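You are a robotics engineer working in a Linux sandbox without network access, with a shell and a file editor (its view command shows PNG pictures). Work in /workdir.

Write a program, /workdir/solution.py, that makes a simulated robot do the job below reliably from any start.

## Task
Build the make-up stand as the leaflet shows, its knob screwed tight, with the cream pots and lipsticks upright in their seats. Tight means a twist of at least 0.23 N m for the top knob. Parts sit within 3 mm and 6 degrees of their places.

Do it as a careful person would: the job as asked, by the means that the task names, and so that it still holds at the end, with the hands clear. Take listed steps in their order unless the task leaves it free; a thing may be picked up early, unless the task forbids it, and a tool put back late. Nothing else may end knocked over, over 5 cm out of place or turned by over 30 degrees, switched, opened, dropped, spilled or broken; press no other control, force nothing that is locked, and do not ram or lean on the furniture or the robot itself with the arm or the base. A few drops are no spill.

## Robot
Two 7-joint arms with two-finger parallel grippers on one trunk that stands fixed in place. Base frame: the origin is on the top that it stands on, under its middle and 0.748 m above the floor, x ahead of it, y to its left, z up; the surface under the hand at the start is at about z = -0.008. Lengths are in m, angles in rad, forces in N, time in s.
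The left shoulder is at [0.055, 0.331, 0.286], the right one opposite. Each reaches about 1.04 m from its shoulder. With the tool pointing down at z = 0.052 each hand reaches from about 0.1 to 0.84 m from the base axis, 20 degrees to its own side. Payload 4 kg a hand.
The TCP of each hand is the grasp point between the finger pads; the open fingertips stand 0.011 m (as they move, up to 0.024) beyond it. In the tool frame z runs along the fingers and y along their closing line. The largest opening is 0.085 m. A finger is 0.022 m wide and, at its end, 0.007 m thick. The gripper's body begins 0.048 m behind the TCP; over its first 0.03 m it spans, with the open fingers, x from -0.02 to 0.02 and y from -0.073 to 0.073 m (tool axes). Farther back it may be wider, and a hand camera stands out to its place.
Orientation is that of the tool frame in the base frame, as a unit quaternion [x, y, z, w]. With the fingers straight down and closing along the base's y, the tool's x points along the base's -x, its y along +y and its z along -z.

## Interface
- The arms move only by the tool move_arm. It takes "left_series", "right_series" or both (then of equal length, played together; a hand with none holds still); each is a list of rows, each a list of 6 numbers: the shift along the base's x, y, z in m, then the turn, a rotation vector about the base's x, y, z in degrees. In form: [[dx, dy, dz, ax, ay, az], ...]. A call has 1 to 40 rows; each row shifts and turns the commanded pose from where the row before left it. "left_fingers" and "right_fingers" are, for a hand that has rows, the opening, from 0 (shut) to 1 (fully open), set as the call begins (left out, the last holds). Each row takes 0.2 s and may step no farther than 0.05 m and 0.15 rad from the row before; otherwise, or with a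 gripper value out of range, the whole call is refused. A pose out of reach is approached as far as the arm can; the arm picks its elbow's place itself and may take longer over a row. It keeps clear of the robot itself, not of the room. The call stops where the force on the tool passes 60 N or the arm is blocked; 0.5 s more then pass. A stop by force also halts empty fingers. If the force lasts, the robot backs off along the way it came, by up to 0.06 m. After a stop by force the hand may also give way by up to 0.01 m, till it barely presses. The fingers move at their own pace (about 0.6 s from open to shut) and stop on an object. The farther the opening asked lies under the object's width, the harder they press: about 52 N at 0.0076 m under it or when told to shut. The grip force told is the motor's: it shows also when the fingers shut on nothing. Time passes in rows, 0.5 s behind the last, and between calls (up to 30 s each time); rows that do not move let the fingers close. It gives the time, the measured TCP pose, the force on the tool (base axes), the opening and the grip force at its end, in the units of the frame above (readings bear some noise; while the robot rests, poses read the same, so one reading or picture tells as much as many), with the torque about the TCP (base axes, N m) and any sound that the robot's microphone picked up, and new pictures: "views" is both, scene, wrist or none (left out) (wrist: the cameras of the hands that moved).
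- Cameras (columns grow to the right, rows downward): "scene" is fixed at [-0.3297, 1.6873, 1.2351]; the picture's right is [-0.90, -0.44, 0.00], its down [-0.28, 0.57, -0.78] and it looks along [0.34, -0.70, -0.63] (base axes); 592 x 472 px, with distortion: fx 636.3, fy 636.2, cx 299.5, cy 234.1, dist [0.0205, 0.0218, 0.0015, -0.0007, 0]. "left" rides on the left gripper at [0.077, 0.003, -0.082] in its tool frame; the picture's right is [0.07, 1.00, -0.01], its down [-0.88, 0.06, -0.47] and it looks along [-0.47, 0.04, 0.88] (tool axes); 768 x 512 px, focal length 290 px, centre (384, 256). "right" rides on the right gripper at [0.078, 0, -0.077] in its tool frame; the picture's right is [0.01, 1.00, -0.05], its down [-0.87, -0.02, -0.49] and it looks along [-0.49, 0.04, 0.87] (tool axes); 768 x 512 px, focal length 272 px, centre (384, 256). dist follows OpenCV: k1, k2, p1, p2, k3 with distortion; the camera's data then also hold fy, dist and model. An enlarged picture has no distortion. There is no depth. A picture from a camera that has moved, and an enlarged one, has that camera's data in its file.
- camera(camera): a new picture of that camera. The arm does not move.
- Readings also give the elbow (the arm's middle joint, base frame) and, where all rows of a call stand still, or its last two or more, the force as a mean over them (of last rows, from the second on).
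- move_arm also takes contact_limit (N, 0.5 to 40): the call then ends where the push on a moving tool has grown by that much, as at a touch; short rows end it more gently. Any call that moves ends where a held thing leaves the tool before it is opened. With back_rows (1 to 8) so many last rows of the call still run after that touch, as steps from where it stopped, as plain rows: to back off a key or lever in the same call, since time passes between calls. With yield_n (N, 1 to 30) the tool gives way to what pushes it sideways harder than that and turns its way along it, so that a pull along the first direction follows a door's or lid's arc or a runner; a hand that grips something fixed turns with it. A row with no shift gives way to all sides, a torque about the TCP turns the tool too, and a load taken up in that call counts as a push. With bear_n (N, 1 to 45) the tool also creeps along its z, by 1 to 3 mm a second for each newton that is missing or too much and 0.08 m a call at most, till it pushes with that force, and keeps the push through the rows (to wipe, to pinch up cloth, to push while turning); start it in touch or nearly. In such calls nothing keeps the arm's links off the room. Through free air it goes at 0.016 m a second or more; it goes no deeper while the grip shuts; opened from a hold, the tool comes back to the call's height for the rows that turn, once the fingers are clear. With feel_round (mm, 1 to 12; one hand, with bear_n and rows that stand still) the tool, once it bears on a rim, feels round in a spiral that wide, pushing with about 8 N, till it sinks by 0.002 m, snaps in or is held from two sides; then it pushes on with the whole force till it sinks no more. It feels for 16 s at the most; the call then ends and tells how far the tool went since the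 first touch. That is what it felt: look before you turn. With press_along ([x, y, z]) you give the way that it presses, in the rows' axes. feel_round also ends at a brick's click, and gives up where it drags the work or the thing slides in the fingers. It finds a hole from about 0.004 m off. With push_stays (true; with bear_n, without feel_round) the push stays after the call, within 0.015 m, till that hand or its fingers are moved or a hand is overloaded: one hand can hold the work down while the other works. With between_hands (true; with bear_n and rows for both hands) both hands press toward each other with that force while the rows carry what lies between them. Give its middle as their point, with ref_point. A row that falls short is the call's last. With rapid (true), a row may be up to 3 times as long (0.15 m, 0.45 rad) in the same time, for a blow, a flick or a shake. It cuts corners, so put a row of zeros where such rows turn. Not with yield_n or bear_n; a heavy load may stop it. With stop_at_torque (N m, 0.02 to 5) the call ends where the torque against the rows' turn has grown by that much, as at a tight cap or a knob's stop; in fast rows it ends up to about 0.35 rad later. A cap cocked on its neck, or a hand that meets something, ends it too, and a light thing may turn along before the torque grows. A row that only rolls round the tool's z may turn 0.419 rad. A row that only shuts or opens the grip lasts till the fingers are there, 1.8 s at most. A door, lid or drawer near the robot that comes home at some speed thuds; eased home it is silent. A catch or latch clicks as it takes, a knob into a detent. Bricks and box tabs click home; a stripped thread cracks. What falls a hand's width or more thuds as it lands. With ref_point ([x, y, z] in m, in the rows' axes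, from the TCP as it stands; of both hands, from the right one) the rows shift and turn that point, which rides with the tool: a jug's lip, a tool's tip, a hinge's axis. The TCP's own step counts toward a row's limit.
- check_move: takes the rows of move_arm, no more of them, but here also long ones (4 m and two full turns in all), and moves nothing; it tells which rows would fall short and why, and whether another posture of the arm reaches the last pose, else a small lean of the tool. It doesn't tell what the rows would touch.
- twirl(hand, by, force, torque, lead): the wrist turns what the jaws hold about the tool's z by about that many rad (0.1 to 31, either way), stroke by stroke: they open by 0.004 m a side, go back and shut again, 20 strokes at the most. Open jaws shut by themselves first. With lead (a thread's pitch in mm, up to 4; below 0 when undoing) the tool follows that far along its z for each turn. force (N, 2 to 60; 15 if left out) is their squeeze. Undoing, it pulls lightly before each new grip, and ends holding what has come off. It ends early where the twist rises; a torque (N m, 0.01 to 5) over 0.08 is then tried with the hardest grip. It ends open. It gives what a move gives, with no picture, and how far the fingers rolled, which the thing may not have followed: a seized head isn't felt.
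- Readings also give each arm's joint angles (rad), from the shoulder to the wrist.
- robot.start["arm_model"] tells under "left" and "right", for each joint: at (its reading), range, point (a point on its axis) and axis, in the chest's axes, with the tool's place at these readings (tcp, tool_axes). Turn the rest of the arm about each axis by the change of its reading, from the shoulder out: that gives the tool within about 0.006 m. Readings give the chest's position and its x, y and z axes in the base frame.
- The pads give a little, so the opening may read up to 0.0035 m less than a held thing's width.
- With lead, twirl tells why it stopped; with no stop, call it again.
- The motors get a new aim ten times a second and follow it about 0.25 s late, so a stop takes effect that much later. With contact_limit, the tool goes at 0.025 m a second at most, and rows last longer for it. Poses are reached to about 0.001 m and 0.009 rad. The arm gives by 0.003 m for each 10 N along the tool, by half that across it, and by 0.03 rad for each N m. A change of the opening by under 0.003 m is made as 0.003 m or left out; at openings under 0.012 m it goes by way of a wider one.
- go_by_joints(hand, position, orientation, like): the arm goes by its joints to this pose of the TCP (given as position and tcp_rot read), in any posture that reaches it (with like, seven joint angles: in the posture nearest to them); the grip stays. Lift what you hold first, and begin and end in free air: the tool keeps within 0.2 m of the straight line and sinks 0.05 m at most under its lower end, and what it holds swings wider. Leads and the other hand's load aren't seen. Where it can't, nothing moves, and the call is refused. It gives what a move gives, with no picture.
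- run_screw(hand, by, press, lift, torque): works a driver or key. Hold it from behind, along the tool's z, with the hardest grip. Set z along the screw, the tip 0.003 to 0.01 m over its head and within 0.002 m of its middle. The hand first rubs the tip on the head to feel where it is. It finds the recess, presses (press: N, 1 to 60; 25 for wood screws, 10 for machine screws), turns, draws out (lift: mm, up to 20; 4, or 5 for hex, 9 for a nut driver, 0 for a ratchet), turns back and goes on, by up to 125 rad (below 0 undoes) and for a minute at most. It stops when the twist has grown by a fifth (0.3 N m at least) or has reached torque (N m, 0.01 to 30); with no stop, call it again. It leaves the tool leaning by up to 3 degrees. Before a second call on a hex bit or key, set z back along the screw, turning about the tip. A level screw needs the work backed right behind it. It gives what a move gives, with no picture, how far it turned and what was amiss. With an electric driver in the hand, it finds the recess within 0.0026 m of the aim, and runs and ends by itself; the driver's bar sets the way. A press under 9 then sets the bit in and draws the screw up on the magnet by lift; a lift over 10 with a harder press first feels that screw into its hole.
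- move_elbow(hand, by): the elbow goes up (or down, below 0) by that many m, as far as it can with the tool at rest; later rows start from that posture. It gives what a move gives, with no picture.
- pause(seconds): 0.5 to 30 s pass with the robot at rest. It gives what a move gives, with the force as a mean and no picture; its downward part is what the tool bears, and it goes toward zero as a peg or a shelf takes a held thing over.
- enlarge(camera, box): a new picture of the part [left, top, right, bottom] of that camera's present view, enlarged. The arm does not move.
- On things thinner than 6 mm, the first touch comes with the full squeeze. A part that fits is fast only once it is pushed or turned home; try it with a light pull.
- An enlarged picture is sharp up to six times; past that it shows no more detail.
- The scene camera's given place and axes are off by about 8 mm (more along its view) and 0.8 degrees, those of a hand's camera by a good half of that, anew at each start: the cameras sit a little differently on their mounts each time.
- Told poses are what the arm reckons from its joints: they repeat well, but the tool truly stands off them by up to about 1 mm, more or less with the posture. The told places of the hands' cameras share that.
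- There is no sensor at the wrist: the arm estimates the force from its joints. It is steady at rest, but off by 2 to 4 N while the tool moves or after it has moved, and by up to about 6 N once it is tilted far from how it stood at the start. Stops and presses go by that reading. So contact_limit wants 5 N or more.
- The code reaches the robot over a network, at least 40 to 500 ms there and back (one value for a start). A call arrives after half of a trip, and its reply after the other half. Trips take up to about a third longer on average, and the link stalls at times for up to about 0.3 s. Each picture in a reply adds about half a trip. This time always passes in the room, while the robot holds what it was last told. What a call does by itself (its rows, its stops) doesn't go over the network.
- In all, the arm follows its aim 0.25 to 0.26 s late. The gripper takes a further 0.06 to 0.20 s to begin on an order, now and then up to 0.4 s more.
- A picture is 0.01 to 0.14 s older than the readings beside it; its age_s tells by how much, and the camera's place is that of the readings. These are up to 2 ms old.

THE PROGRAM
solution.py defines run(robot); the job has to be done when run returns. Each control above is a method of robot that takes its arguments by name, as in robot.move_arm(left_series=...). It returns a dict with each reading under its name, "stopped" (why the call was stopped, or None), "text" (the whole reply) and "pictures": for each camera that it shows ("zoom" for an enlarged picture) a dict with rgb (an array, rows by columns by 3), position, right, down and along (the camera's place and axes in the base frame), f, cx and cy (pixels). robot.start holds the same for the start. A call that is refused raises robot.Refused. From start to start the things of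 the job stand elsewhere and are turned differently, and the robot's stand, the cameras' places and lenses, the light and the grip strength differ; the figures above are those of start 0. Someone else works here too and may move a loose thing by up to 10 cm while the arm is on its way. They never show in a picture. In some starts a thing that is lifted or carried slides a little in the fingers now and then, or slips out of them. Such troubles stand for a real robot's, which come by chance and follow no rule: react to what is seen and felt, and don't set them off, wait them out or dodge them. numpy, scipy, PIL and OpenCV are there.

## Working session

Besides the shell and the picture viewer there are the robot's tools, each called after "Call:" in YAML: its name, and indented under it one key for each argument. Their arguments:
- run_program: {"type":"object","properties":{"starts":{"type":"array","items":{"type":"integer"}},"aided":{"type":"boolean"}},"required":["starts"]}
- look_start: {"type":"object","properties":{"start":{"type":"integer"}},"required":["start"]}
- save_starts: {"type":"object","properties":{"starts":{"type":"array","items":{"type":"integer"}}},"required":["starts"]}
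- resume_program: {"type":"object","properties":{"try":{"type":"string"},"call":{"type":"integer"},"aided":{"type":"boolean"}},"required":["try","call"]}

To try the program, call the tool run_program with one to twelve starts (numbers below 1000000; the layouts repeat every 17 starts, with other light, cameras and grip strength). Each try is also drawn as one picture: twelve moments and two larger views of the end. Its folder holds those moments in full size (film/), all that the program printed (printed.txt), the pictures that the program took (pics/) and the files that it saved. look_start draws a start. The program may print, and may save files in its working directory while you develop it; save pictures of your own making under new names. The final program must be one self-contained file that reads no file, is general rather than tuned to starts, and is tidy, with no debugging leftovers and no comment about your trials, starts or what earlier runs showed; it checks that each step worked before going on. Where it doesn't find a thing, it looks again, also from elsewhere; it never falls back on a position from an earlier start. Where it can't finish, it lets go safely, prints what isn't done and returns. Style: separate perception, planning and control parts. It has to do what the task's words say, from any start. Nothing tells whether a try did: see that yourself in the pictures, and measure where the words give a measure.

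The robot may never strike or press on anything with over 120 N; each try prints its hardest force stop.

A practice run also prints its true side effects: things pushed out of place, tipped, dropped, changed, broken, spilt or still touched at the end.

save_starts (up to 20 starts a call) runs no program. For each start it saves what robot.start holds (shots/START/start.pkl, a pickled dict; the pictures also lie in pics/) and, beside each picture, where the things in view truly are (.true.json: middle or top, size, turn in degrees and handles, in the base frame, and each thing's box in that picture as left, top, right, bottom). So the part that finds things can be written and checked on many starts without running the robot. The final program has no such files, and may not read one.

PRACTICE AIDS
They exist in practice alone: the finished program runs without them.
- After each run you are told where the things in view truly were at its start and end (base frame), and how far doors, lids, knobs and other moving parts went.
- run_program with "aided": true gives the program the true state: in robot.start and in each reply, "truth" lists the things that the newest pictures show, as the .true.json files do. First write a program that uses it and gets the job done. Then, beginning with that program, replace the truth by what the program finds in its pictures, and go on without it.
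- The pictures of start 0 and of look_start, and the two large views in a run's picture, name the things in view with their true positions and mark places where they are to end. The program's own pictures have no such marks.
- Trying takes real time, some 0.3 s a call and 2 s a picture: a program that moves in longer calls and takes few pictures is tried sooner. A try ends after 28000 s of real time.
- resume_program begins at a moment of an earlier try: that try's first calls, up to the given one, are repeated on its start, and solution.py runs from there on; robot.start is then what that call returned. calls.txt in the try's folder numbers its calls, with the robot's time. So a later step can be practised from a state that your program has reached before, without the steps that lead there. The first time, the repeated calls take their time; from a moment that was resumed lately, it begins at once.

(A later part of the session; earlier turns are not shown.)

```bash
cd /workdir && cat src/k_handler.py
```

```text
# =====================================================================================
# Control: picking up, putting down and screwing
# =====================================================================================

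class Handler(Scout):
    """Handles parts, guided by the camera of the hand that does it."""

    # Where to try after each look if a part does not go in: mm across and along the fingers' closing line.
    NUDGES = [[(0, 0), (0, 0), (1, 0), (-1, 0)],
              [(0, 0), (0, 0.8), (0, -0.8), (2, 0), (-2, 0)],
              [(0, 0), (1.2, 0.8), (-1.2, -0.8), (1.2, -0.8), (-1.2, 0.8)]]
    TIGHT, TWIST_NOISE = 0.24, 0.1  # N m
    STROKE, PITCH = 4.8, 1.25  # of the wrist in rad, of the knob's thread in mm

    def _hover(self, options, height, opening=None, **manner):
        """Goes to a height above the first of the options that can be reached, and returns that option."""
        tools = [raised(option.tool, height) for option in options[:12]]
        above = [option._replace(tool=tool, joints=option.arm.kinematics.follow([option.joints], tool[None], 6)[0][0])
                 for option, tool in zip(options, tools)]
        taken = self.go(above, opening, **manner)
        return taken._replace(tool=raised(taken.tool, -height))

    def _views_of(self, arm, thing, thorough=False):
        """A close view of a thing below the hand, and before that one from aside if it may sit askew."""
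        views, above = [], arm.pose
        shifts = [above[:3, 1] * side + UP * up for up in (0, 0.05) for side in (0.08, -0.08, 0.05, -0.05)]
        if (thorough or may_sit_askew(thing)) and self.shift(arm, shifts):
            views.append(arm.look(thing.corners))
            arm.move(above)
        return views + [arm.look(thing.corners)]

    def _refind(self, thing, views, first):
        found = refound(self.scene.settled(thing) if first else thing, views, self.scene.near(thing), first)
        if not found:
            self.scene.lose([thing])
            raise Trouble(f"the {thing.kind} is no longer where it was")
        thing.pose = self.scene.settled(found).pose

    def pick(self, transfer):
        _, arm, thing, hold, grasp, joints = transfer
        note("PICK", arm.name, thing.kind, thing.middle, "cost %.1f lean %.0f" % (transfer.cost, 180 - tilt_of(grasp) / DEG))  #dev
        self._hover([Option(0, arm, thing.pose @ grasp, joints)], HOVER, hold.opening, wary=len(self.scene.filled) < 2)
        self.check_below(arm)
        planned = thing.pose
        self._refind(thing, self._views_of(arm, thing), first=True)
        if gap(planned, thing.pose)[1] > 20 * DEG or not self.planner.can_grip(self.scene, transfer):
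            raise Trouble(f"the {thing.kind} needs another grip than it seemed to")
        arm.move(hold.withdrawn(thing.pose @ grasp, thing, 0.01))
        self._refind(thing, [arm.look(thing.corners)], first=False)
        arm.move(hold.withdrawn(thing.pose @ grasp, thing, 0.003))
        if arm.feel(raised(thing.pose @ grasp, -hold.plunge)) > 3 * MM:
            raise Missed(f"the fingers met something on their way to the {thing.kind}")
        load = thing.at(inverse(arm.pose) @ thing.pose)
        if not (arm.grip_gently if thing.kind == "pot" else arm.grip)(hold.width):
            arm.open_to(hold.opening)
            raise Missed(f"the fingers did not get hold of the {thing.kind}")
        self.scene.lose([thing])
        arm.load, arm.hold = load, hold
        arm.move(raised(arm.pose, 0.012), raised(arm.pose, 0.04))

    def hand_over(self, offer, transfer):
        """Passes a load to the other hand."""
        giver, (_, taker, _, hold, grasp, joints) = offer.arm, transfer
        note("HAND OVER", giver.name, offer.tool[:3, 3], "cost %.1f" % transfer.cost, giver.joints, offer.joints)  #dev
        self.go([offer])
        self._check_load(giver)
        self.go([posture_option(taker, joints)], hold.opening, make_way=False)
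        taker.way_out, thing, views = taker.pose, giver.held, []
        for way in (0.07, 0.04):
            taker.move(thing.pose @ grasp @ pose(-way * UP))
            views.append(taker.look(thing.corners))
            thing = as_shown(thing, views, [giver.hand])
            if not thing:
                raise Trouble(f"the {transfer.thing.kind} is not to be seen in the hand that should hold it")
        taker.move(thing.pose @ grasp @ pose(-0.028 * UP))
        if taker.feel(thing.pose @ grasp) > 3 * MM or not taker.grip(hold.width):
            raise Trouble(f"the {taker.name} hand did not get hold of the {thing.kind}")
        taker.way_out = giver.load = None
        taker.load, taker.hold = thing.at(inverse(taker.pose) @ thing.pose), hold
        giver.open_to(giver.hold.opening)
        giver.move(giver.pose @ pose(-0.06 * UP))

    def shove(self, thing, options, shift):
        """Slides a thing along with shut fingers, which push it from behind or else bear on it."""
        _, arm, tool, _ = self._hover(options, HOVER, 0.0)
        note("SHOVE", arm.name, thing.kind, shift, apply(inverse(thing.pose), apply(tool, UP * .024)))  #dev
        self.scene.lose([thing])
        on_top = (apply(tool, UP * finger_reach(0)) - thing.middle) @ shift > 0
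        arm.feel(raised(tool, -3 * MM * on_top))
        for way in [-4.5 * MM * UP] * int(on_top) + [shift, 0.008 * (UP - unit(shift))]:
            arm.feel(shifted(arm.pose, way), 15)

    def _check_load(self, arm, may_slide=True, in_doubt=False):
        """Looks how the load sits in the fingers. It counts as having slid only if that fits clearly better.

        Where that is in doubt, the other hand's camera has to tell: the hand's own sees a divider only edge on, for one.
        """
        held, others = arm.held, self.scene.near(arm.held)
        view = arm.look(held.corners, of_load=True)
        fit = steady_in_grip(held, view, others, arm.pose)
        if "divider" in held.kind and not arm.hold.plunge:
            in_doubt |= fit.weakest < 0.5
        elif may_slide and fit.weakest < 0.8:
            slid = slid_in_grip(held, view, others, arm.pose)
            if slid.support > 0.97 * fit.support and slid.quality + slid.weakest > fit.quality + fit.weakest + 0.2:
                in_doubt |= slid.quality * slid.count < 1.1 * fit.quality * fit.count
                note("SLID", in_doubt)  #dev
                fit = slid
        if may_slide and in_doubt and held.shape.radius < 0.06 and (side_view := self._view_from_aside(arm)):
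            slid = slid_in_grip(held, side_view, others, arm.pose)
            fit = steady_in_grip(held.at(slid.pose), view, others, arm.pose) if slid.quality > 0.6 else fit
        if fit.quality > 0.3 or fit.count < 20:
            arm.load = held.at(inverse(arm.pose) @ fit.pose)

    def _view_from_aside(self, holder):
        """A close view of an arm's load from the other hand, or None if that cannot get one."""
        try:
            arm = self.go(self.planner.side_looks(self.scene, holder), LOOKING_WIDTH, make_way=False).arm
        except NoRoute:
            return None
        view = arm.look(holder.held.corners, 0.02)
        view.screens.append(holder.hand)
        self.rest(arm)
        return view

    def _carry(self, arm, goal, symmetry, height):
        """Takes the load to a height above a goal, and returns the like turn in which it arrives."""
        tools = goal @ like_turns(symmetry) @ inverse(arm.load.pose)
        options = self.planner.options(arm, self.planner.space(self.scene), tools, hand_balls(arm.hold.opening), height, -3 * MM)
        return inverse(goal) @ self._hover(by_cost(options), height).tool @ arm.load.pose

    @staticmethod
    def _lower(arm, goal, entry):
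        """Takes the load down to a goal, by feel from where it may meet something."""
        tool = goal @ inverse(arm.load.pose)
        if arm.pose[2, 3] > tool[2, 3] + entry + 0.015:
            arm.move(raised(tool, entry + 0.012))
        arm.move(raised(tool, entry + 0.004))
        arm.feel(raised(tool, -MM))

    @staticmethod
    def release(arm):
        """Lets go of the load, lifts the fingers clear of it, and returns it."""
        thing, arm.load = arm.held, None
        arm.open_to(arm.hold.opening)
        arm.rise_to(arm.hold.withdrawn(arm.pose, thing, 0.02)[2, 3])
        return thing

    def set_down(self, arm, goal):
        """Stands the load on the table."""
        note("SET DOWN", arm.name, arm.load.kind, goal[:3, 3])  #dev
        goal = goal @ self._carry(arm, goal, arm.load.shape.symmetry, 0.04)
        self._check_load(arm)
        self._lower(arm, goal, 0.01)
        self._check_load(arm, may_slide="divider" not in arm.load.kind)
        if (gap(arm.held.pose, goal) > [5 * MM, 5 * DEG]).any():
            raise Trouble(f"something is in the way where the {arm.load.kind} was to stand")
        self.scene.take_in(self.release(arm))

    def _sight_stand(self, arm, place):
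        """Finds the stand anew with the loaded hand above a place. A tier in the hand has to be held aside for that."""
        scene, above = self.scene, arm.pose
        anchors = [scene.part_at(anchor) for anchor in scene.anchors(place)]
        if "tier" in place.kind:
            marks = [anchors[0].corners[::9], apply(scene.stand, np.outer(np.linspace(110, STUD_TOP, 9), UP) * scene.unit)]
            shifts = [heading(turn * DEG) * way for turn in range(0, 360, 30) for way in (0.1, 0.14, 0.18)]
            self.shift(arm, sorted(shifts, key=lambda shift: 3 * norm(shift) - sum(
                in_sight(points, arm.outlook(shifted(above, shift))).mean() for points in marks)))
            if place.kind == "large tier":
                self.check_below(arm)
        for anchor in scene.anchors(place):
            if not scene.sight_stand(anchor, place, arm.look(scene.telling_corners(anchor))):
                raise Trouble(f"the {anchor.kind} is not where it was")
        if arm.pose is not above:
            arm.move(above)

    def _work_in(self, arm, place, goal, nudges):
        """Lowers the load at each of the nudges till it is down, or so deep that it will settle. Tells whether it is."""
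        closing, entry, enough = arm.pose[:3, 1], place.entry, 2.5 * MM
        for across, along in nudges:
            self._lower(arm, shifted(goal, (across * np.cross(closing, UP) + along * closing) * MM), entry)
            self._check_load(arm, may_slide=place.kind == "pot")
            entry = arm.held.pose[2, 3] - goal[2, 3]
            note("DOWN", place.kind, across, along, "off", (difference(arm.held.pose, goal) / np.repeat([MM, DEG], 3)).round(1))  #dev
            if entry < enough:
                return True
            enough = np.clip(0.3 * (place.entry - place.proud), 2.5 * MM, 8 * MM)
            arm.rise_to(arm.pose[2, 3] + 0.008)
        return False

    def insert(self, arm, place):
        """Puts the load into its place on the stand."""
        scene = self.scene
        note("INSERT", arm.name, place.kind, scene.places.index(place))  #dev
        turn = self._carry(arm, scene.goal(place), arm.load.shape.symmetry, place.entry + 0.03)
        height = arm.pose[2, 3]
        for attempt, nudges in enumerate(self.NUDGES):
            self._check_load(arm, in_doubt=attempt > 0)
            self._sight_stand(arm, place)
            goal = scene.goal(place) @ turn
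            if self._work_in(arm, place, goal, nudges):
                break
            arm.rise_to(height)
        else:
            raise Trouble(f"the {place.kind} does not go into its place")
        part = self.release(arm).at(goal)
        others = scene.near(part)
        scene.filled.append(place)
        for thorough in (False, True):
            found = as_shown(part, self._views_of(arm, part, thorough), others)
            note("LEFT", place.kind, "off", (difference((found or part).pose, goal) / np.repeat([MM, DEG], 3)).round(1))  #dev
            if found and scene.sits_well(found, place):
                return
        scene.filled.remove(place)
        if not found:
            raise Dropped(part, "did not stay in its place")
        scene.take_in(found)
        raise Trouble(f"the {place.kind} does not sit well")

    def turn_stand(self, option, angle):
        """Turns the stand on the spot by its post."""
        scene, arm = self.scene, option.arm
        hold, grasp = holds(scene.built()[0], scene.unit)[0], inverse(scene.stand) @ option.tool
        note("TURN", arm.name, angle / DEG, option.cost)  #dev
        self._hover([option], HOVER, hold.opening)
        self._sight_stand(arm, scene.knob_place)
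        scene.stand_sure = False
        arm.move(hold.withdrawn(scene.stand @ grasp, scene.built()[0], 0.003))
        if arm.feel(scene.stand @ grasp) > 3 * MM or not arm.grip(hold.width, hardest=True):
            raise Trouble("the fingers did not get hold of the post")
        arm.ease_round(angle, 2 * MM)
        scene.stand = upright(*scene.stand[:3, 3], yaw_of(arm.pose @ inverse(grasp)))
        arm.open_to(hold.opening)
        arm.rise_to(arm.pose[2, 3] + HOVER)

    def _straddle(self, option):
        """Puts the fingers loosely round a long divider, which keeps the stand from turning."""
        scene, arm = self.scene, option.arm
        tier = scene.steps[1][0]
        tool = inverse(scene.stand) @ option.tool
        self.go([option._replace(tool=option.tool @ pose(-STRADDLING_WAY * UP))], STRADDLING_WIDTH)
        if not scene.sight_stand(tier, Place("hand", tool), arm.look(scene.telling_corners(tier)), least=0.35):
            raise Trouble("the large tier is not where it was")
        arm.move(scene.stand @ tool @ pose(-STRADDLING_WAY * UP))
        arm.way_out = arm.pose
        if arm.feel(scene.stand @ tool) > 5 * MM:
            raise Trouble("the fingers met something on their way to hold the stand")
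        arm.open_to(7.5 * MM)

    def tighten(self, place):
        """Screws the knob down with one hand while the other holds the stand."""
        scene, plan = self.scene, self.planner.screwing(self.scene)
        if not plan:
            raise NoRoute("the hands have no room to screw the knob down")
        holding, turning = plan
        arm, hold = turning.arm, holds(scene.part_at(place), scene.unit)[0]
        note("TIGHTEN", arm.name, holding.cost, turning.cost)  #dev
        self._straddle(holding)
        self._hover([turning], HOVER, hold.opening, make_way=False)
        axes, grip_height = turning.tool[:3, :3], hold.grasps[hold.costs.argmin()][2, 3]
        free_twists, twists = [], []
        knob = self._sight_knob(arm, place)
        arm.move(hold.withdrawn(pose(knob + UP * grip_height, axes), scene.part_at(place).at(pose(knob)), 0.005))
        for _ in range(16):
            arm.roll(arm.room_to_roll() - self.STROKE - 0.5, 0.4)
            if arm.feel(pose(knob + UP * grip_height, tool_axes(yaw_of(arm.pose)))) > 3 * MM or not arm.grip(hold.width, hardest=True):
                raise Trouble("the fingers did not get hold of the knob")
            free_twists.append(arm.twist)
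            sink = min(self.STROKE / (2 * math.pi) * self.PITCH * scene.unit, max(knob[2] - scene.part_at(place).pose[2, 3], 0))
            arm.roll(self.STROKE, 0.12, sink, stop_at_torque=0.3)
            free_twists += [] if arm.stopped else [arm.twist]
            tight = arm.stopped and self._gets_tight(arm, twists, np.median(free_twists))
            arm.open_to(hold.opening)
            if tight:
                arm.rise_to(arm.pose[2, 3] + HOVER)
                if self._sight_knob(arm, place)[2] > scene.part_at(place).pose[2, 3] + 3 * MM:
                    raise Trouble("the knob binds before it is down")
                return
            knob = knob - UP * sink
        raise Trouble("the knob does not get tight")

    def _gets_tight(self, arm, twists, zero):
        """Inches the knob round till the mean of the latest twists shows beyond doubt that it is tight. Tells whether it did."""
        for twist in arm.inch_round():
            twists.append(twist - zero)
            if any(np.mean(twists[-count:]) > self.TIGHT + 2.5 * self.TWIST_NOISE / math.sqrt(count) for count in range(3, len(twists) + 1)):
                note("TIGHT", np.array(twists[-8:]))  #dev
                return True
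        return False

    def _sight_knob(self, arm, place):
        """Where the knob is on its thread."""
        scene, tier = self.scene, self.scene.anchors(place)[0]
        if not scene.sight_stand(tier, place, arm.look(scene.telling_corners(tier)), range(-12, 7, 3)):
            raise Trouble("the small tier is not where it was")
        seated, others = scene.part_at(place), scene.built(but=place)
        view = arm.look(seated.corners, 0.02)
        start = slide([seated.at(raised(seated.pose, up)) for up in np.arange(0, place.proud + 2 * MM, MM)], view, others, 0.5 * MM)
        fit = Fit(start, [view], [0.0005, 0.0005, 0.002, 0.003, 0.003, 0.003], others, 2 * MM, spacing=fine_spacing(start))
        shot("knob", view, seated, fit, others)  #dev
        if not bears_out(fit, seated, view, others, 0.35):
            scene.filled.remove(place)
            raise Dropped(seated, "has come off")
        return fit.pose[:3, 3]

    def back_off(self, arm):
        """Takes an arm out of whatever it was doing."""
        if arm.way_out is not None:
            way_out, arm.way_out = arm.way_out, None
            arm.open_to(STRADDLING_WIDTH)
            arm.move(way_out)
        elif not arm.load and arm.squeeze > 0.5:
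            arm.open_to(arm.width + 0.01)
```

```bash
cd /workdir && cat src/g_space.py src/j_scout.py
```

```text
# =====================================================================================
# Planning: free room, postures and routes
# =====================================================================================

# The robot's camera mast, as rods of (one end, the other, radius).
MAST = [((0, 0, 0), (0, 0, 0.03), 0.053), ((-0.1, 0, 0.08), (0.045, 0, 0.08), 0.033), ((0, 0, 0.09), (-0.27, 0, 1.09), 0.028)]


class Space:
    """The room left free by what stands on the table, known or not, and by rods that stand for the robot.

    It is kept as maps of the greatest height within several distances of each spot.
    """

    STEP, UNIT = Room.STEP / 2, 0.1 * MM
    RINGS = np.array([0, 1, 2, 3, 4, 6, 8, 10, 13, 16, 20, 25, 31, 38, 46])

    def __init__(self, room, things, rods=()):
        self.level, self.rods = room.level, list(rods)
        self.maps = self._room_maps(room, room.changes).copy()
        for thing in things:
            low, patch = self._thing_maps(thing.shape, thing.pose.tobytes())
            window = self.maps[low[0]:, low[1]:][:len(patch), :patch.shape[1]]
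            np.maximum(window, patch[:len(window), :window.shape[1]], out=window)

    @classmethod
    def _spread(cls, heights):
        maps = [np.int16(heights / cls.UNIT)]
        for inner, ring in zip(cls.RINGS, cls.RINGS[1:]):
            source, more = (maps[0], ring) if ring <= 4 else (maps[-1], ring - inner)
            maps.append(cv2.dilate(source, np.uint8(np.hypot(*np.mgrid[-more:more + 1, -more:more + 1]) <= more + 0.3)))
        return cv2.merge(maps)

    @classmethod
    @functools.lru_cache(1)
    def _room_maps(cls, room, _changes):
        return cls._spread((room.heights() + np.float32(room.level)).repeat(2, 0).repeat(2, 1))

    @classmethod
    @functools.lru_cache(100)
    def _thing_maps(cls, shape, pose_bytes):
        """The first cell of a window round a thing, and the maps within it."""
        frame = np.frombuffer(pose_bytes).reshape(4, 4)
        cells = (apply(frame, shape.corners)[:, :2] - Room.CORNER) / cls.STEP
        low = np.maximum(cells.min(0).astype(int) - cls.RINGS[-1], 0)
        heights = np.full(np.ptp(cells, axis=0).astype(int) + 2 * cls.RINGS[-1] + 2, -1.0)
        for solid in shape.solids:
            corners = apply(frame, solid.corners)
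            covered = np.argwhere(fill(np.zeros(heights.shape, np.uint8), (corners[:, :2] - Room.CORNER) / cls.STEP - low, 1))
            if tilt_of(frame) < 3 * DEG:
                spots = np.c_[(covered + low) * cls.STEP + Room.CORNER, np.full(len(covered), corners[:, 2].mean())]
                covered = covered[solid.distance(apply(inverse(frame), spots)) < 0]
            np.maximum.at(heights, tuple(covered.T), corners[:, 2].max())
        return low, cls._spread(heights)

    def with_rods(self, rods):
        space = copy.copy(self)
        space.rods = self.rods + list(rods)
        return space

    def tops(self, points):
        """The greatest height within each of the rings round the points."""
        cells = np.clip(((points[..., :2] - Room.CORNER) / self.STEP).round(), 0, np.array(self.maps.shape[:2]) - 1).astype(int)
        return self.maps[cells[..., 0], cells[..., 1]] * np.float32(self.UNIT)

    def top_within(self, points, distance):
        return self.tops(points)[..., min(np.searchsorted(self.RINGS * self.STEP, distance), len(self.RINGS) - 1)]

    def clearance(self, centres, radii):
        """The least gap that each set of balls leaves."""
        above = np.maximum(np.float32(centres[..., 2:]) - self.tops(centres), 0)
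        gaps = np.sqrt((above ** 2 + np.float32(np.r_[0, self.RINGS[:-1] + 0.5] * self.STEP) ** 2).min(-1))
        for start, end, radius in self.rods:
            along, away = np.subtract(end, start), centres - start
            share = np.clip(away @ along / (along @ along), 0, 1)
            gaps = np.minimum(gaps, norm(away - share[..., None] * along) - radius)
        return (gaps - radii).min(-1)

    def hand_clearance(self, tools, balls):
        return self.clearance(balls[:, :3] @ tools[:, :3, :3].transpose(0, 2, 1) + tools[:, None, :3, 3], balls[:, 3])


def crowding(gaps, least, ample):
    """A cost that grows from nothing at an ample gap to one at the least, and is endless below that."""
    return np.where(gaps < least, np.inf, np.clip((ample - gaps) / (ample - least), 0, 1) ** 2)


class Reach:
    """Where an arm can go in a space with a hand and load that are given as balls."""

    SWIVELS = (0, 0.35, -0.35, 0.7, -0.7)
    LEAST_MARGINS = np.array([0.15, 0.06, 0.15, 0.05, 0.15, 0.06, 0.2])
    RUNG, CEILING = 0.04, 0.5
    ABOVE_POST, ABOVE_PARTS = 0.19, 0.085

    def __init__(self, kinematics, space, balls):
        self.kinematics, self.space, self.balls = kinematics, space, balls

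    def _arm_clearance(self, places):
        shoulder, elbow, wrist = self.kinematics.shoulder, places[:, None, 3], places[:, None, 5]
        upper = shoulder + np.linspace(0.5, 1, 5)[:, None] * (elbow - shoulder)
        lower = elbow + np.linspace(0.15, 1, 6)[:, None] * (wrist - elbow)
        return self.space.clearance(np.concatenate([upper, lower], axis=1), 0.068)

    def clearance(self, joints):
        tools, places, _ = self.kinematics.forward(joints)
        return np.minimum(self._arm_clearance(places), self.space.hand_clearance(tools, self.balls))

    def _strain(self, joints, slack=0.0):
        """A cost for being near the joints' limits, a stretched elbow or wrist, or obstacles with the arm."""
        return crowding(self.kinematics.margins(joints) + slack, self.LEAST_MARGINS, self.LEAST_MARGINS + 0.25).sum(1) + \
            crowding(joints[:, 3] + slack, 0.3, 0.7) + crowding(np.abs(joints[:, 5]) + slack, 0.15, 0.4) + \
            crowding(self._arm_clearance(self.kinematics.forward(joints)[1]) + slack / 10, 0.012, 0.04)

    def postures(self, targets, rise=0.0, least=MM):
        """The best posture for each tool pose from which the tool can also go up by rise, and its cost."""
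        room, slack = 2 * crowding(self.space.hand_clearance(targets, self.balls), least, least + 0.012), 10 * max(MM - least, 0)
        joints, costs = np.zeros((len(targets), 7)), np.full(len(targets), np.inf)
        for swivel in self.SWIVELS:
            index = np.flatnonzero(room + abs(swivel) < costs)
            if not len(index):
                continue
            low, reached = self.kinematics.solve(targets[index], swivel)
            cost = room[index] + abs(swivel) + np.where(reached, self._strain(low, slack), np.inf)
            if rise:
                high, reached = self.kinematics.follow(low, raised(targets[index], rise), 5)
                cost += np.where(reached & (np.abs(high - low).max(1) < 1.2), self._strain(high, slack) / 2, np.inf)
            better = cost < costs[index]
            joints[index[better]], costs[index[better]] = low[better], cost[better]
        return joints, costs

    def straight(self, joints, shift, least=MM):
        """The posture after a straight move of the tool, or None if the arm cannot make it."""
        tool, joints = self.kinematics.forward(joints[None])[0], joints[None]
        least = min(least, self.clearance(joints)[0] - MM)
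        for share in np.linspace(0, 1, math.ceil(norm(shift) / 0.02) + 1)[1:]:
            joints, reached = self.kinematics.follow(joints, shifted(tool, share * shift), 2)
            if not reached[0] or self.kinematics.margins(joints).min() < 0.02 or joints[0, 3] < 0.2 or \
                    self.clearance(joints)[0] < least:
                return None
        return joints[0]

    def _ladder(self, joints):
        """The posture and those straight above it."""
        rungs = [joints]
        for _ in np.arange(self.kinematics.forward(joints[None])[0][0, 2, 3] + self.RUNG, self.CEILING, self.RUNG):
            higher = self.straight(rungs[-1], self.RUNG * UP)
            if higher is None:
                break
            rungs.append(higher)
        return rungs

    def _margins(self, joints, least, floor=ABOVE_PARTS):
        """How much clearer and higher the postures are than a swing needs, which stays above what may have been moved."""
        tools = self.kinematics.forward(joints)[0]
        lowest = (tools[:, 2, :3] @ self.balls[:, :3].T + tools[:, 2, 3:] - self.balls[:, 3]).min(1)
        return np.minimum(lowest - self.space.level - floor, self.clearance(joints) - least)

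    def _free(self, start, end, *needs):
        """Whether a swing is free. From an end that is short of margin it has to lead to more."""
        path = np.linspace(start, end, 4 * int(np.abs(end - start).max() / 0.2) + 5)
        for part in (path[::4], path):
            margins, places = self._margins(part, *needs), self.kinematics.forward(part)[0][:, :3, 3]
            excused = np.min([margins[i] - MM + 0.2 * norm(places - places[i]) for i in (0, -1)], axis=0)
            if (margins < np.minimum(excused, 0)).any():
                return False
        return True

    def route(self, start, end, rest, low=False):
        """Postures that lead from above start to above end by turning the joints evenly, or None."""
        ups, downs = self._ladder(start), self._ladder(end)
        for needs in ((0.022, 0.0 if low else self.ABOVE_POST), (0.022, self.ABOVE_PARTS), (0.008, self.ABOVE_PARTS)):
            firsts, lasts = (np.flatnonzero(self._margins(np.array(rungs), *needs) > 0) for rungs in (ups, downs))
            for first, last in sorted(itertools.product(firsts, lasts), key=sum):
                if self._free(ups[first], downs[last], *needs):
                    return [ups[first], downs[last]]
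        return self._detour(ups[-1], downs[-1], rest)

    def _detour(self, start, end, rest):
        """A route by way of postures that are scattered round and between its ends and the arm's rest, or None."""
        chance, corners = np.random.default_rng(0), np.array([start, end, rest])
        scattered = np.vstack([(chance.dirichlet([0.5] * 3, (150, 7)) * corners.T).sum(-1),
                               corners.repeat(50, 0) + chance.normal(0, 0.2, (150, 7))])
        scattered = scattered[self._strain(scattered) < np.inf]
        for least in (0.012, 0.004):
            stops = scattered[self._margins(scattered, least) > 0]
            firsts, lasts = ([home] + [stop for stop in stops[np.argsort(norm(stops - home))[:60:2]] if self._free(home, stop, least)]
                             for home in (start, end))
            ways = [[start, first, last, end] for first, last in itertools.product(firsts, lasts)]
            for way in sorted(ways, key=lambda way: np.abs(np.diff(way, axis=0)).max(1).sum())[:200]:
                if self._free(way[1], way[2], least):
                    return way
        return None


def arm_rods(kinematics, joints):
    """An arm at a posture, as rods."""
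    tool, places, _ = (value[0] for value in kinematics.forward(joints[None]))
    palm, camera, tips = apply(tool, [(0, 0, -0.07), (0.07, 0, -0.125), (0, 0, -0.01)])
    return [(kinematics.shoulder, places[3], 0.075), (places[3], places[5], 0.068), (places[5], palm, 0.075),
            (palm, camera, 0.055), (palm, tips, 0.05)]


# =====================================================================================
# Control: getting about and looking
# =====================================================================================

class Scout:
    """Moves the arms through free room, and keeps the scene up to date with what their cameras show."""

    def __init__(self, robot):
        self.arms = [Arm(robot, "left"), Arm(robot, "right")]
        self.planner = Planner(self.arms)
        self.scene = None
        self.overviews = []  # (arm, view), for the present or next search
        self.alarms = []  # where parts have seemed to be gone
        self.middle = np.mean([arm.pose[:3, 3] for arm in self.arms], axis=0)
        self.free = [point + 0.16 * heading(turn) for arm in self.arms for turn in np.arange(12) * 30 * DEG
                     for point in (arm.kinematics.shoulder, arm.pose[:3, 3])]

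    @property
    def loads(self):
        return [arm.load for arm in self.arms if arm.load]

    def go(self, options, opening=None, make_way=True, wary=False):
        """Takes the first of the options to which a route is free, and returns it. An empty hand takes the opening there.

        If it is wary, it looks at what is below before it goes down from the route. What only the fingertips hold is kept low.
        """
        for option in options[:12]:
            arm, other = option.arm, self.planner.other(option.arm)
            if make_way:
                self._make_way_for(arm)
            balls = arm.balls() if opening is None else np.vstack([arm.balls(), hand_balls(opening)])
            reach = self.planner.reach(arm, self.planner.space(self.scene), balls, other.joints)
            route = reach.route(arm.joints, option.joints, arm.rest, low=arm.load and arm.hold.plunge)
            if route:
                arm.travel(route)
                if gap(arm.pose, option.tool)[0] > 0.01:
                    if wary:
                        self.check_below(arm)
                    arm.move(option.tool)
                if opening is not None and not arm.load and abs(arm.width - opening) > 3 * MM:
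                    arm.open_to(opening)
                return option
            note("no route", arm.name, arm.joints, option.joints)  #dev
        raise NoRoute("no arm can get to where it is needed")

    def check_below(self, arm):
        """Makes sure that the loose parts below and round a hand are where they were. So is the foot as long as it is bare."""
        view, scene = arm.wide_view(), self.scene
        fixtures = Space(scene.room, [], self.planner.trunk)
        for thing in scene.loose + scene.built() * (len(scene.filled) == 1):
            if norm((thing.middle - arm.pose[:3, 3])[:2]) > 0.25 or any(norm(thing.middle - alarm) < 0.01 for alarm in self.alarms):
                continue
            sight = np.linspace(view.eye, thing.middle, 20)
            others = [other for other in scene.things() if norm(other.middle - thing.middle) > MM and
                      norm(sight - other.middle).min() < other.shape.bound + thing.shape.bound]
            if fixtures.clearance(sight[:16], 0.015) > 0 and is_gone(thing, view, others):
                self.alarms.append(thing.middle)
                shot("gone", view, thing)  #dev
                scene.stand_sure &= thing in scene.loose
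                scene.lose([thing])
                raise Trouble(f"a {thing.kind} is no longer where it was")

    def rest(self, arm):
        if np.abs(arm.joints - arm.rest).max() > 0.1:
            self.go([posture_option(arm, arm.rest)], make_way=False)
            arm.rest = arm.joints

    def _make_way_for(self, arm):
        """Takes the other arm to its rest. If this one hems it in, this one goes first."""
        try:
            self.rest(self.planner.other(arm))
        except NoRoute:
            self.rest(arm)
            self.rest(self.planner.other(arm))

    def shift(self, arm, shifts):
        """Moves the tool by the first of the shifts that is free, and tells whether there was one."""
        reach = self.planner.reach(arm, self.planner.space(self.scene), arm.balls(), self.planner.other(arm).joints)
        for shift in shifts:
            if reach.straight(arm.joints, shift, 0.01) is not None:
                arm.move(shifted(arm.pose, shift))
                return True
        return False

    def explore(self):
        """Maps the table and calibrates both cameras."""
        self.overviews = []
        if not self.scene:
            for arm in self.arms:
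                arm.rise_to(0.44, LOOKING_WIDTH)
            self.overviews = [(arm, view) for arm in self.arms for view in arm.overview()]
            self._rebuild_scene(1.0, -0.005)
        discs, done = {}, 0
        while True:
            for _, view in self.overviews[done:]:
                discs.update({disc.kind: (disc, scale, view.eye) for disc, scale in discs_in(view, self.scene.room.level)
                              if view.enlarged or disc.kind not in discs})
            done = len(self.overviews)
            note("discs", [(kind, disc.pose[:3, 3], scale) for kind, (disc, scale, _) in discs.items()])  #dev
            if len(discs) == len(DISC_RADII) or not self._look_down([self.middle], 0.7):
                break
        if not any("tier" in kind for kind in discs):
            raise Trouble("the tiers are nowhere to be seen")
        calibration = Calibration(np.median([scale for _, scale, _ in discs.values()]))
        for arm in sorted(self.arms, key=lambda arm: -effort(arm.joints, arm.rest)):
            self.scene.lose([disc for disc in self.scene.loose if disc.kind in discs])
            for disc, scale, eye in discs.values():
                self.scene.take_in(disc.at(shifted(disc.pose, (disc.middle - eye) * (calibration.scale / scale - 1))))
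            self._calibrate(arm, [disc for disc in self.scene.loose if disc.kind in discs and "tier" in disc.kind], calibration)
        self._rebuild_scene(calibration.scale, calibration.level)

    def _rebuild_scene(self, scale, level):
        """Begins the scene anew from the overviews, with the cameras as they are known now."""
        room = Room(level, self.free)
        for arm in self.arms:
            views = [view for owner, view in self.overviews if owner is arm]
            arm.palette = Palette(list(zip(views[::2], views[1::2])), level) if views else arm.palette
            for view in views:
                view.camera, view.masks = view.told @ arm.correction, arm.palette.masks(view)
                room.carve(view)
        for start, _, radius in self.planner.trunk:
            room.explain(Solid(radius, 0, 0, pose(start)).corners)
        self.scene = Scene(room, scale)
        self._choose_rests()

    def _choose_rests(self):
        space = self.planner.space(self.scene)
        for arm in self.arms:
            arm.rest = next((option.joints for option in self.planner.rests(arm, space)), arm.rest)

    def _look_down(self, interest, radius, inset=0.13):
        """Takes an overview from a new spot near those of interest, and tells whether there was one."""
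        for options in self.planner.overviews(self.scene, interest, [view.eye[:2] for _, view in self.overviews], radius, inset):
            try:
                arm = self.go(options[:3], LOOKING_WIDTH).arm
            except NoRoute:
                continue
            for view in arm.overview():
                self.scene.room.carve(view)
                self.overviews.append((arm, view))
            return True
        return False

    def look_round(self, things):
        """Makes sure how much room there is next to the things. Where it seems too little for a grip, it looks from all sides."""
        scene = self.scene
        with contextlib.suppress(Trouble):
            while self._look_down(list(scene.room.vantage_points(things)), 0.06):
                pass
            self.overviews = []
            for _ in range(7):
                things = [thing for thing in things if not self.planner.grippable(scene, thing)]
                ring = [thing.middle + 0.24 * heading(turn * 60 * DEG) for thing in things for turn in range(6)]
                if not self._look_down(ring, 0.2, inset=0.04):
                    break
        self.overviews = []
        self._choose_rests()

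    def _calibrate(self, arm, tiers, calibration):
        """Looks at a tier from several sides to learn how the camera sits on the hand."""
        space = self.planner.space(self.scene)
        tier, options = max(((tier, self.planner.looks(space, tier.middle, (-30, 0, 35), (0.19, 0.32), [arm])) for tier in tiers),
                            key=lambda choice: len(choice[1]))
        options = [options[index] for index in
                   calibration.most_telling([option.tool @ arm.mount for option in options], tier.middle, 7)]
        calibration.begin(arm.name, tier)

        def took_in(view, screws):
            view.camera = view.told @ arm.correction
            expected = Thing(tier.kind, kit_shapes(calibration.scale)[tier.kind], calibration.targets[arm.name])
            starts = [each.at(raised(each.pose, up * MM)) for each in turned(expected, (-2, 0, 2)) for up in range(-14, 15, 7)]
            fit = Fit(expected, [view], [0.01] * 3 + [0.03] * 3, start=slide(starts, view, (), 0.018).pose)
            shot("cal", view, expected, fit)  #dev
            if fit.quality > 0.7:
                calibration.add(arm.name, view, fit.pose, screws)
                for each in self.arms:
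                    each.correction = calibration.corrections.get(each.name, each.correction)
            return fit.quality > 0.7

        doubtful = []
        for option in sorted(options, key=lambda option: option.joints[6] * -np.sign(arm.joints[6])):
            with contextlib.suppress(NoRoute):
                self.go([option], LOOKING_WIDTH)
                sight = arm.look(tier.at(calibration.targets[arm.name]).corners, 0.02), arm.kinematics.screws(arm.joints)
                doubtful += [] if took_in(*sight) else [sight]
        for sight in doubtful:
            took_in(*sight)
        good = len(calibration.sightings[arm.name])
        note("calibrated", arm.name, good, calibration.misses, calibration.scale, calibration.level, difference(arm.correction, pose()) * 1e3)  #dev
        if good < 5 or calibration.misses[arm.name] > 2.5:
            raise Trouble(f"the views of the {arm.name} camera do not agree")

    def search(self):
        """Finds the parts that are missing from the scene, beginning where they were last seen."""
        scene = self.scene
        if scene.filled and not scene.stand_sure:
            with contextlib.suppress(Trouble):  # what is missing may cover it
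                self.find_stand()
        survey = Survey(scene.shapes, scene.room, scene.missing(self.loads), scene.things())
        last_seen = [thing for thing in scene.last_seen if thing.kind in survey.wanted][-3:]
        near = [thing.middle for thing in last_seen] or [self.middle]
        survey.single += last_seen + [scene.part_at(place).at(scene.goal(place)) for place in scene.open_places()
                                      if scene.filled and place.kind in survey.wanted]
        for looks in range(40):
            for _, view in self.overviews[len(survey.views):]:
                survey.add(view)
            (aside, hints), lacking = survey.open_questions(), survey.lacking(0.7 if looks < (10 if last_seen else 30) else 0.52)
            hints = [hint for hint in hints if norm(np.array(near) - hint).min() < 0.6]
            note("search", len(survey.views), dict(lacking), len(aside), len(hints))  #dev
            if not (self._look_down(aside, 0.1) or self._look_down(hints, 0.1) or (lacking and self._look_down(near, 0.65))):
                break
        for thing in survey.parts(0.52):
            scene.take_in(scene.settled(thing))
            note("found", thing.kind, thing.middle, "yaw %.0f tilt %.1f" % (yaw_of(thing.pose) / DEG, tilt_of(thing.pose) / DEG), [round(q, 2) for q, t in survey.sightings if t is thing])  #dev
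        self.overviews = []
        if not last_seen:
            self.look_round(scene.loose)
        keep("scene", self) if not last_seen else None  #dev

    def find_stand(self):
        """Finds from above where the stand is and how it is turned."""
        scene = self.scene
        anchors, before = scene.anchors(scene.knob_place), scene.stand
        for distance in (0.3, 0.16, 0.16):
            top = apply(scene.stand, UP * scene.post.entry)
            options = self.planner.looks(self.planner.space(scene), top, [0], [distance], self.arms)
            arm = self.go(sorted(options, key=lambda option: bool(option.arm.load)), LOOKING_WIDTH).arm
            disc, others = scene.part_at(anchors[0]), scene.built(but=anchors[0]) + scene.loose
            view = arm.wide_view()
            if is_gone(disc, view, others):
                shifts = np.mgrid[-0.1:0.1:6j, -0.1:0.1:6j, :1].reshape(3, -1).T
                moved = slide([disc.at(shifted(disc.pose, shift)) for shift in shifts], view, others, 0.02)
                scene.stand = moved.pose @ inverse(anchors[0].frame)
            elif distance < 0.2:
                break
        for anchor in anchors:
            view = arm.look(scene.telling_corners(anchor))
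            if not scene.sight_stand(anchor, anchor, view, range(-45, 45, 3)):
                scene.stand = before if anchor is anchors[0] else scene.stand
                raise Trouble("the stand is not to be seen")
            if anchor.kind == "large tier":
                scene.sight_quarter_turn(view)
```

```bash
cd /workdir && cat dev/dry.py && cat /tmp/dry_drop2.txt | grep -i fail | cut -c1-400
```

```text
"""Dry run of the job's planning with ideal execution: python dry.py MODE SEED [run...]; MODE: plain|move|drop"""
from replay import *
import replay, t_mask, lib, traceback
from multiprocessing import Pool
G=Job.run.__globals__
G['keep']=lambda *a:None; G['as_shown']=lambda t,*a,**k:t
def _move(s,*T,opening=None):
    for t in T:
        st=s.pose; n=max(math.ceil((gap(st,t)/[.02,.12]).max()),1); d=difference(t,st)
        for k in range(1,n+1):
            p=pose(st[:3,3]+d[:3]*k/n,rot(d[3:]*k/n)@st[:3,:3]); j,ok=s.kinematics.follow([s.joints],p[None],4)
            if not ok[0] or s.kinematics.margins(j).min()<-.15: raise Trouble('out of reach')
            s.pose,s.joints=p,j[0]
def _swing(s,j): s.joints=j; s.pose=s.kinematics.forward(j[None])[0][0]
def _rise(s,h,o=None):
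    with contextlib.suppress(Trouble): s.move(raised(s.pose,max(h-s.pose[2,3],0)))
def _open(s,w,**k): s.width=w; return True
Arm.move=_move; Arm.swing=_swing; Arm.rise_to=_rise; Arm.open_to=Arm.grip=Arm.grip_gently=_open
Arm.feel=lambda s,t,f=8:s.move(t) or 0; Arm.look=Arm.wide_view=lambda *a,**k:None
for n in 'check_below _refind _check_load _sight_stand explore'.split(): setattr(Handler,n,lambda *a,**k:None)
Handler.look_round=lambda s,t:s._choose_rests()
Scene.sight_stand=lambda s,*a,**k:setattr(s,'stand_sure',True) or True
G['is_gone']=lambda *a:False
def _search(s):
    if s.scene.filled and not s.scene.stand_sure: s.find_stand()
    for t in s.lying: s.scene.take_in(t)
    s.lying=[]
Handler.search=_search
def _tighten(s,place):
    plan=s.planner.screwing(s.scene)
    if not plan: raise NoRoute('no screwing')
    s._straddle(plan[0]); s._hover([plan[1]],HOVER,.04,make_way=False)
Handler.tighten=_tighten
_shove=Handler.shove
def shove(s,t,o,shift): _shove(s,t,o,shift); s.lying.append(t.at(shifted(t.pose,shift*.8))); s.events.append('shove')
Handler.shove=shove
for n,tag in (('set_down','down'),('hand_over','relay')):
    def wrap_(f,tag):
        def g(s,*a): s.events.append(tag+':'+s.loads[0].kind[:5].strip()); return f(s,*a)
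        return g
    setattr(Handler,n,wrap_(getattr(Handler,n),tag))
_turn=Handler.turn_stand
Handler.turn_stand=lambda s,o,a:(s.events.append('turn%d'%round(a/DEG)),_turn(s,o,a))
Arm.ease_round=lambda s,a,st:s.swing(s.kinematics.rolled(s.joints,[a])[0]); Scene.sight_quarter_turn=lambda *a:None
def free(s,t,but=None,m=.004):
    sc=s.scene; c=apply(t.pose,t.shape.core)
    return min(o.distance(c).min() for o in sc.things() if o is not but)>m+.003 and Space(sc.room,[o for o in sc.things() if o is not but]).top_within(np.vstack([c,t.corners]),m).max()<sc.room.level+.004 and all(norm((t.corners-a.kinematics.shoulder)[:,:2]).min()>.07 for a in s.arms)
_insert=Handler.insert
def insert(s,arm,place):
    if place.kind in s.drops:
        s.drops.remove(place.kind); sc=s.scene; sh=arm.load.shape; a,b=arm.pose[:3,3],sc.goal(place)[:3,3]
        for k in range(500):
            c=(a+(b-a)*s.rng.random()**2)[:2]+s.rng.normal(0,.04,2)
            t=Thing(place.kind,sh,upright(*c,sc.room.level,s.rng.uniform(0,7))@sh.resting(ON_FACE if 'divider' in place.kind else ON_SIDE)@like_turns(2)[s.rng.integers(2)])
            if free(s,t): break
        s.lying.append(t); lost,arm.load=arm.held,None; raise Dropped(lost,'@%.2f,%.2f'%tuple(c))
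    return _insert(s,arm,place)
Handler.insert=insert
def one(run):
    s=load_scout(run); s.__class__=Handler; s.lying=[]; s.events=[]; sc=s.scene; s.rng=rng=np.random.default_rng([SEED,int(run.split('start')[1])]); s.drops=[]
    for a in s.arms: a.swing(a.joints)
    for t in sc.loose:
        if 'divider' in t.kind and not t.tipped: t.pose=raised(t.pose,max(sc.room.level+4*MM-t.pose[2,3],0))
    if 'move' in MODE:
        for k in range(500):
            o=[t for t in sc.loose if 'divider' not in t.kind]; o=o[rng.integers(len(o))]; t=o.at(shifted(o.pose,heading(rng.uniform(0,7))*rng.uniform(.07,.1)))
            if free(s,t,o,.012): o.pose=t.pose; s.events.append('moved '+o.kind); break
    if 'drop' in MODE: s.drops=['long divider','short divider',rng.choice(['sleeve','knob','lipstick'])]
    J=Job.__new__(Job); J.handler,J.planner=s,s.planner; J.explored=J.sought=True; J.sited=J.tight=J.finished=False
    G['print']=lambda *a:(s.events.append(' '.join(map(str,a)).replace('Trying again: ','!').replace('the ','')),VERB[0] and sys.stdout.write(' '.join(map(str,a))+'\n')) if a and str(a[0]).startswith(('Trying','Not done')) else sys.stdout.write(' '.join(map(str,a))+'\n')
    t0=time.process_time()
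    try: J.run()
    except Exception: s.events.append(traceback.format_exc()[-400:])
    ev=[k+('*%d'%n if (n:=len(list(g)))>1 else '') for k,g in itertools.groupby(s.events)]
    return '%s L%d %s cpu %.0f site %s %.0f | %s'%(os.path.basename(run).replace('_start',':'),int(run.split('start')[1])%17,'ok' if J.finished else 'FAIL',time.process_time()-t0,sc.stand[:2,3].round(2),yaw_of(sc.stand)/DEG%90,' '.join(ev)[:420])
if __name__=='__main__':
    MODE,SEED=sys.argv[1],int(sys.argv[2]); A=sys.argv[3:]
    R=sorted(os.path.dirname(f) for f in glob.glob('/workdir/runs/*/scene.pkl')); R=[r for r in R if int(os.path.basename(r)[:3])>=24]
    R=list({r.split('start')[1]:r for r in R}.values())
    if A and A[0][0]=='L': R=[r for r in R if 'L%d'%(int(r.split('start')[1])%17) in A]
    elif A: R=['/workdir/runs/'+a.replace(':','_start') for a in A]
    VERB[0]=len(R)==1
    with Pool(2,maxtasksperchild=3) as p:
        for r in p.imap(one,R): sys.stdout.write(r+'\n'); sys.stdout.flush()
024:204 L0 FAIL cpu 23 site [0.26 0.45] 2 | moved large tier down:pot !long divider @0.33,0.66. relay:long !there is no way to place of long divider. down:long*60 !there is no room to put long divider down. down:long*60 !there is no room to put long divider down. down:long*60 !there is no room to put long divider down. down:long*60 !there is no room to put long divider down. down:long*60 !there is
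041:51 L0 FAIL cpu 27 site [0.26 0.45] 1 | moved sleeve down:pot !long divider @0.33,0.67. relay:long !there is no way to place of long divider. down:long*60 !there is no room to put long divider down. down:long*60 !there is no room to put long divider down. down:long*60 !there is no room to put long divider down. down:long*60 !there is no room to put long divider down. down:long*60 !there is no r
041:60 L9 FAIL cpu 50 site [0.33 0.12] 27 | moved lipstick !long divider @0.21,0.28. relay:long !there is no way to place of long divider. down:long*38 !short divider @0.39,0.27. relay:short !lipstick @0.17,0.05. !no hand has room to move lipstick.*20 Not done: 1 x lipstick
043:64 L13 FAIL cpu 80 site [ 0.36 -0.03] 8 | moved lipstick !long divider @0.28,0.30. relay:long !there is no way to place of long divider. down:long*34 turn-90 !sleeve @0.50,-0.03. !no hand has room to move sleeve.*20 Not done: 1 x sleeve, 1 x small tier, 4 x short divider, 1 x knob, 4 x lipstick, tightening knob
043:68 L0 FAIL cpu 36 site [0.26 0.45] 9 | moved lipstick down:pot !long divider @0.24,0.60. relay:long !there is no way to place of long divider. down:long*100 !there is no room to put long divider down. down:long*100 !there is no room to put long divider down. down:long*100 !there is no room to put long divider down. down:long*100 !there is no room to put long divider down. down:long*100 !there 
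043:85 L0 FAIL cpu 34 site [0.26 0.45] 10 | moved pot down:pot !long divider @0.37,0.61. relay:long !there is no way to place of long divider. down:long*80 !there is no room to put long divider down. down:long*80 !there is no room to put long divider down. down:long*80 !there is no room to put long divider down. down:long*80 !there is no room to put long divider down. down:long*80 !there is no roo
```

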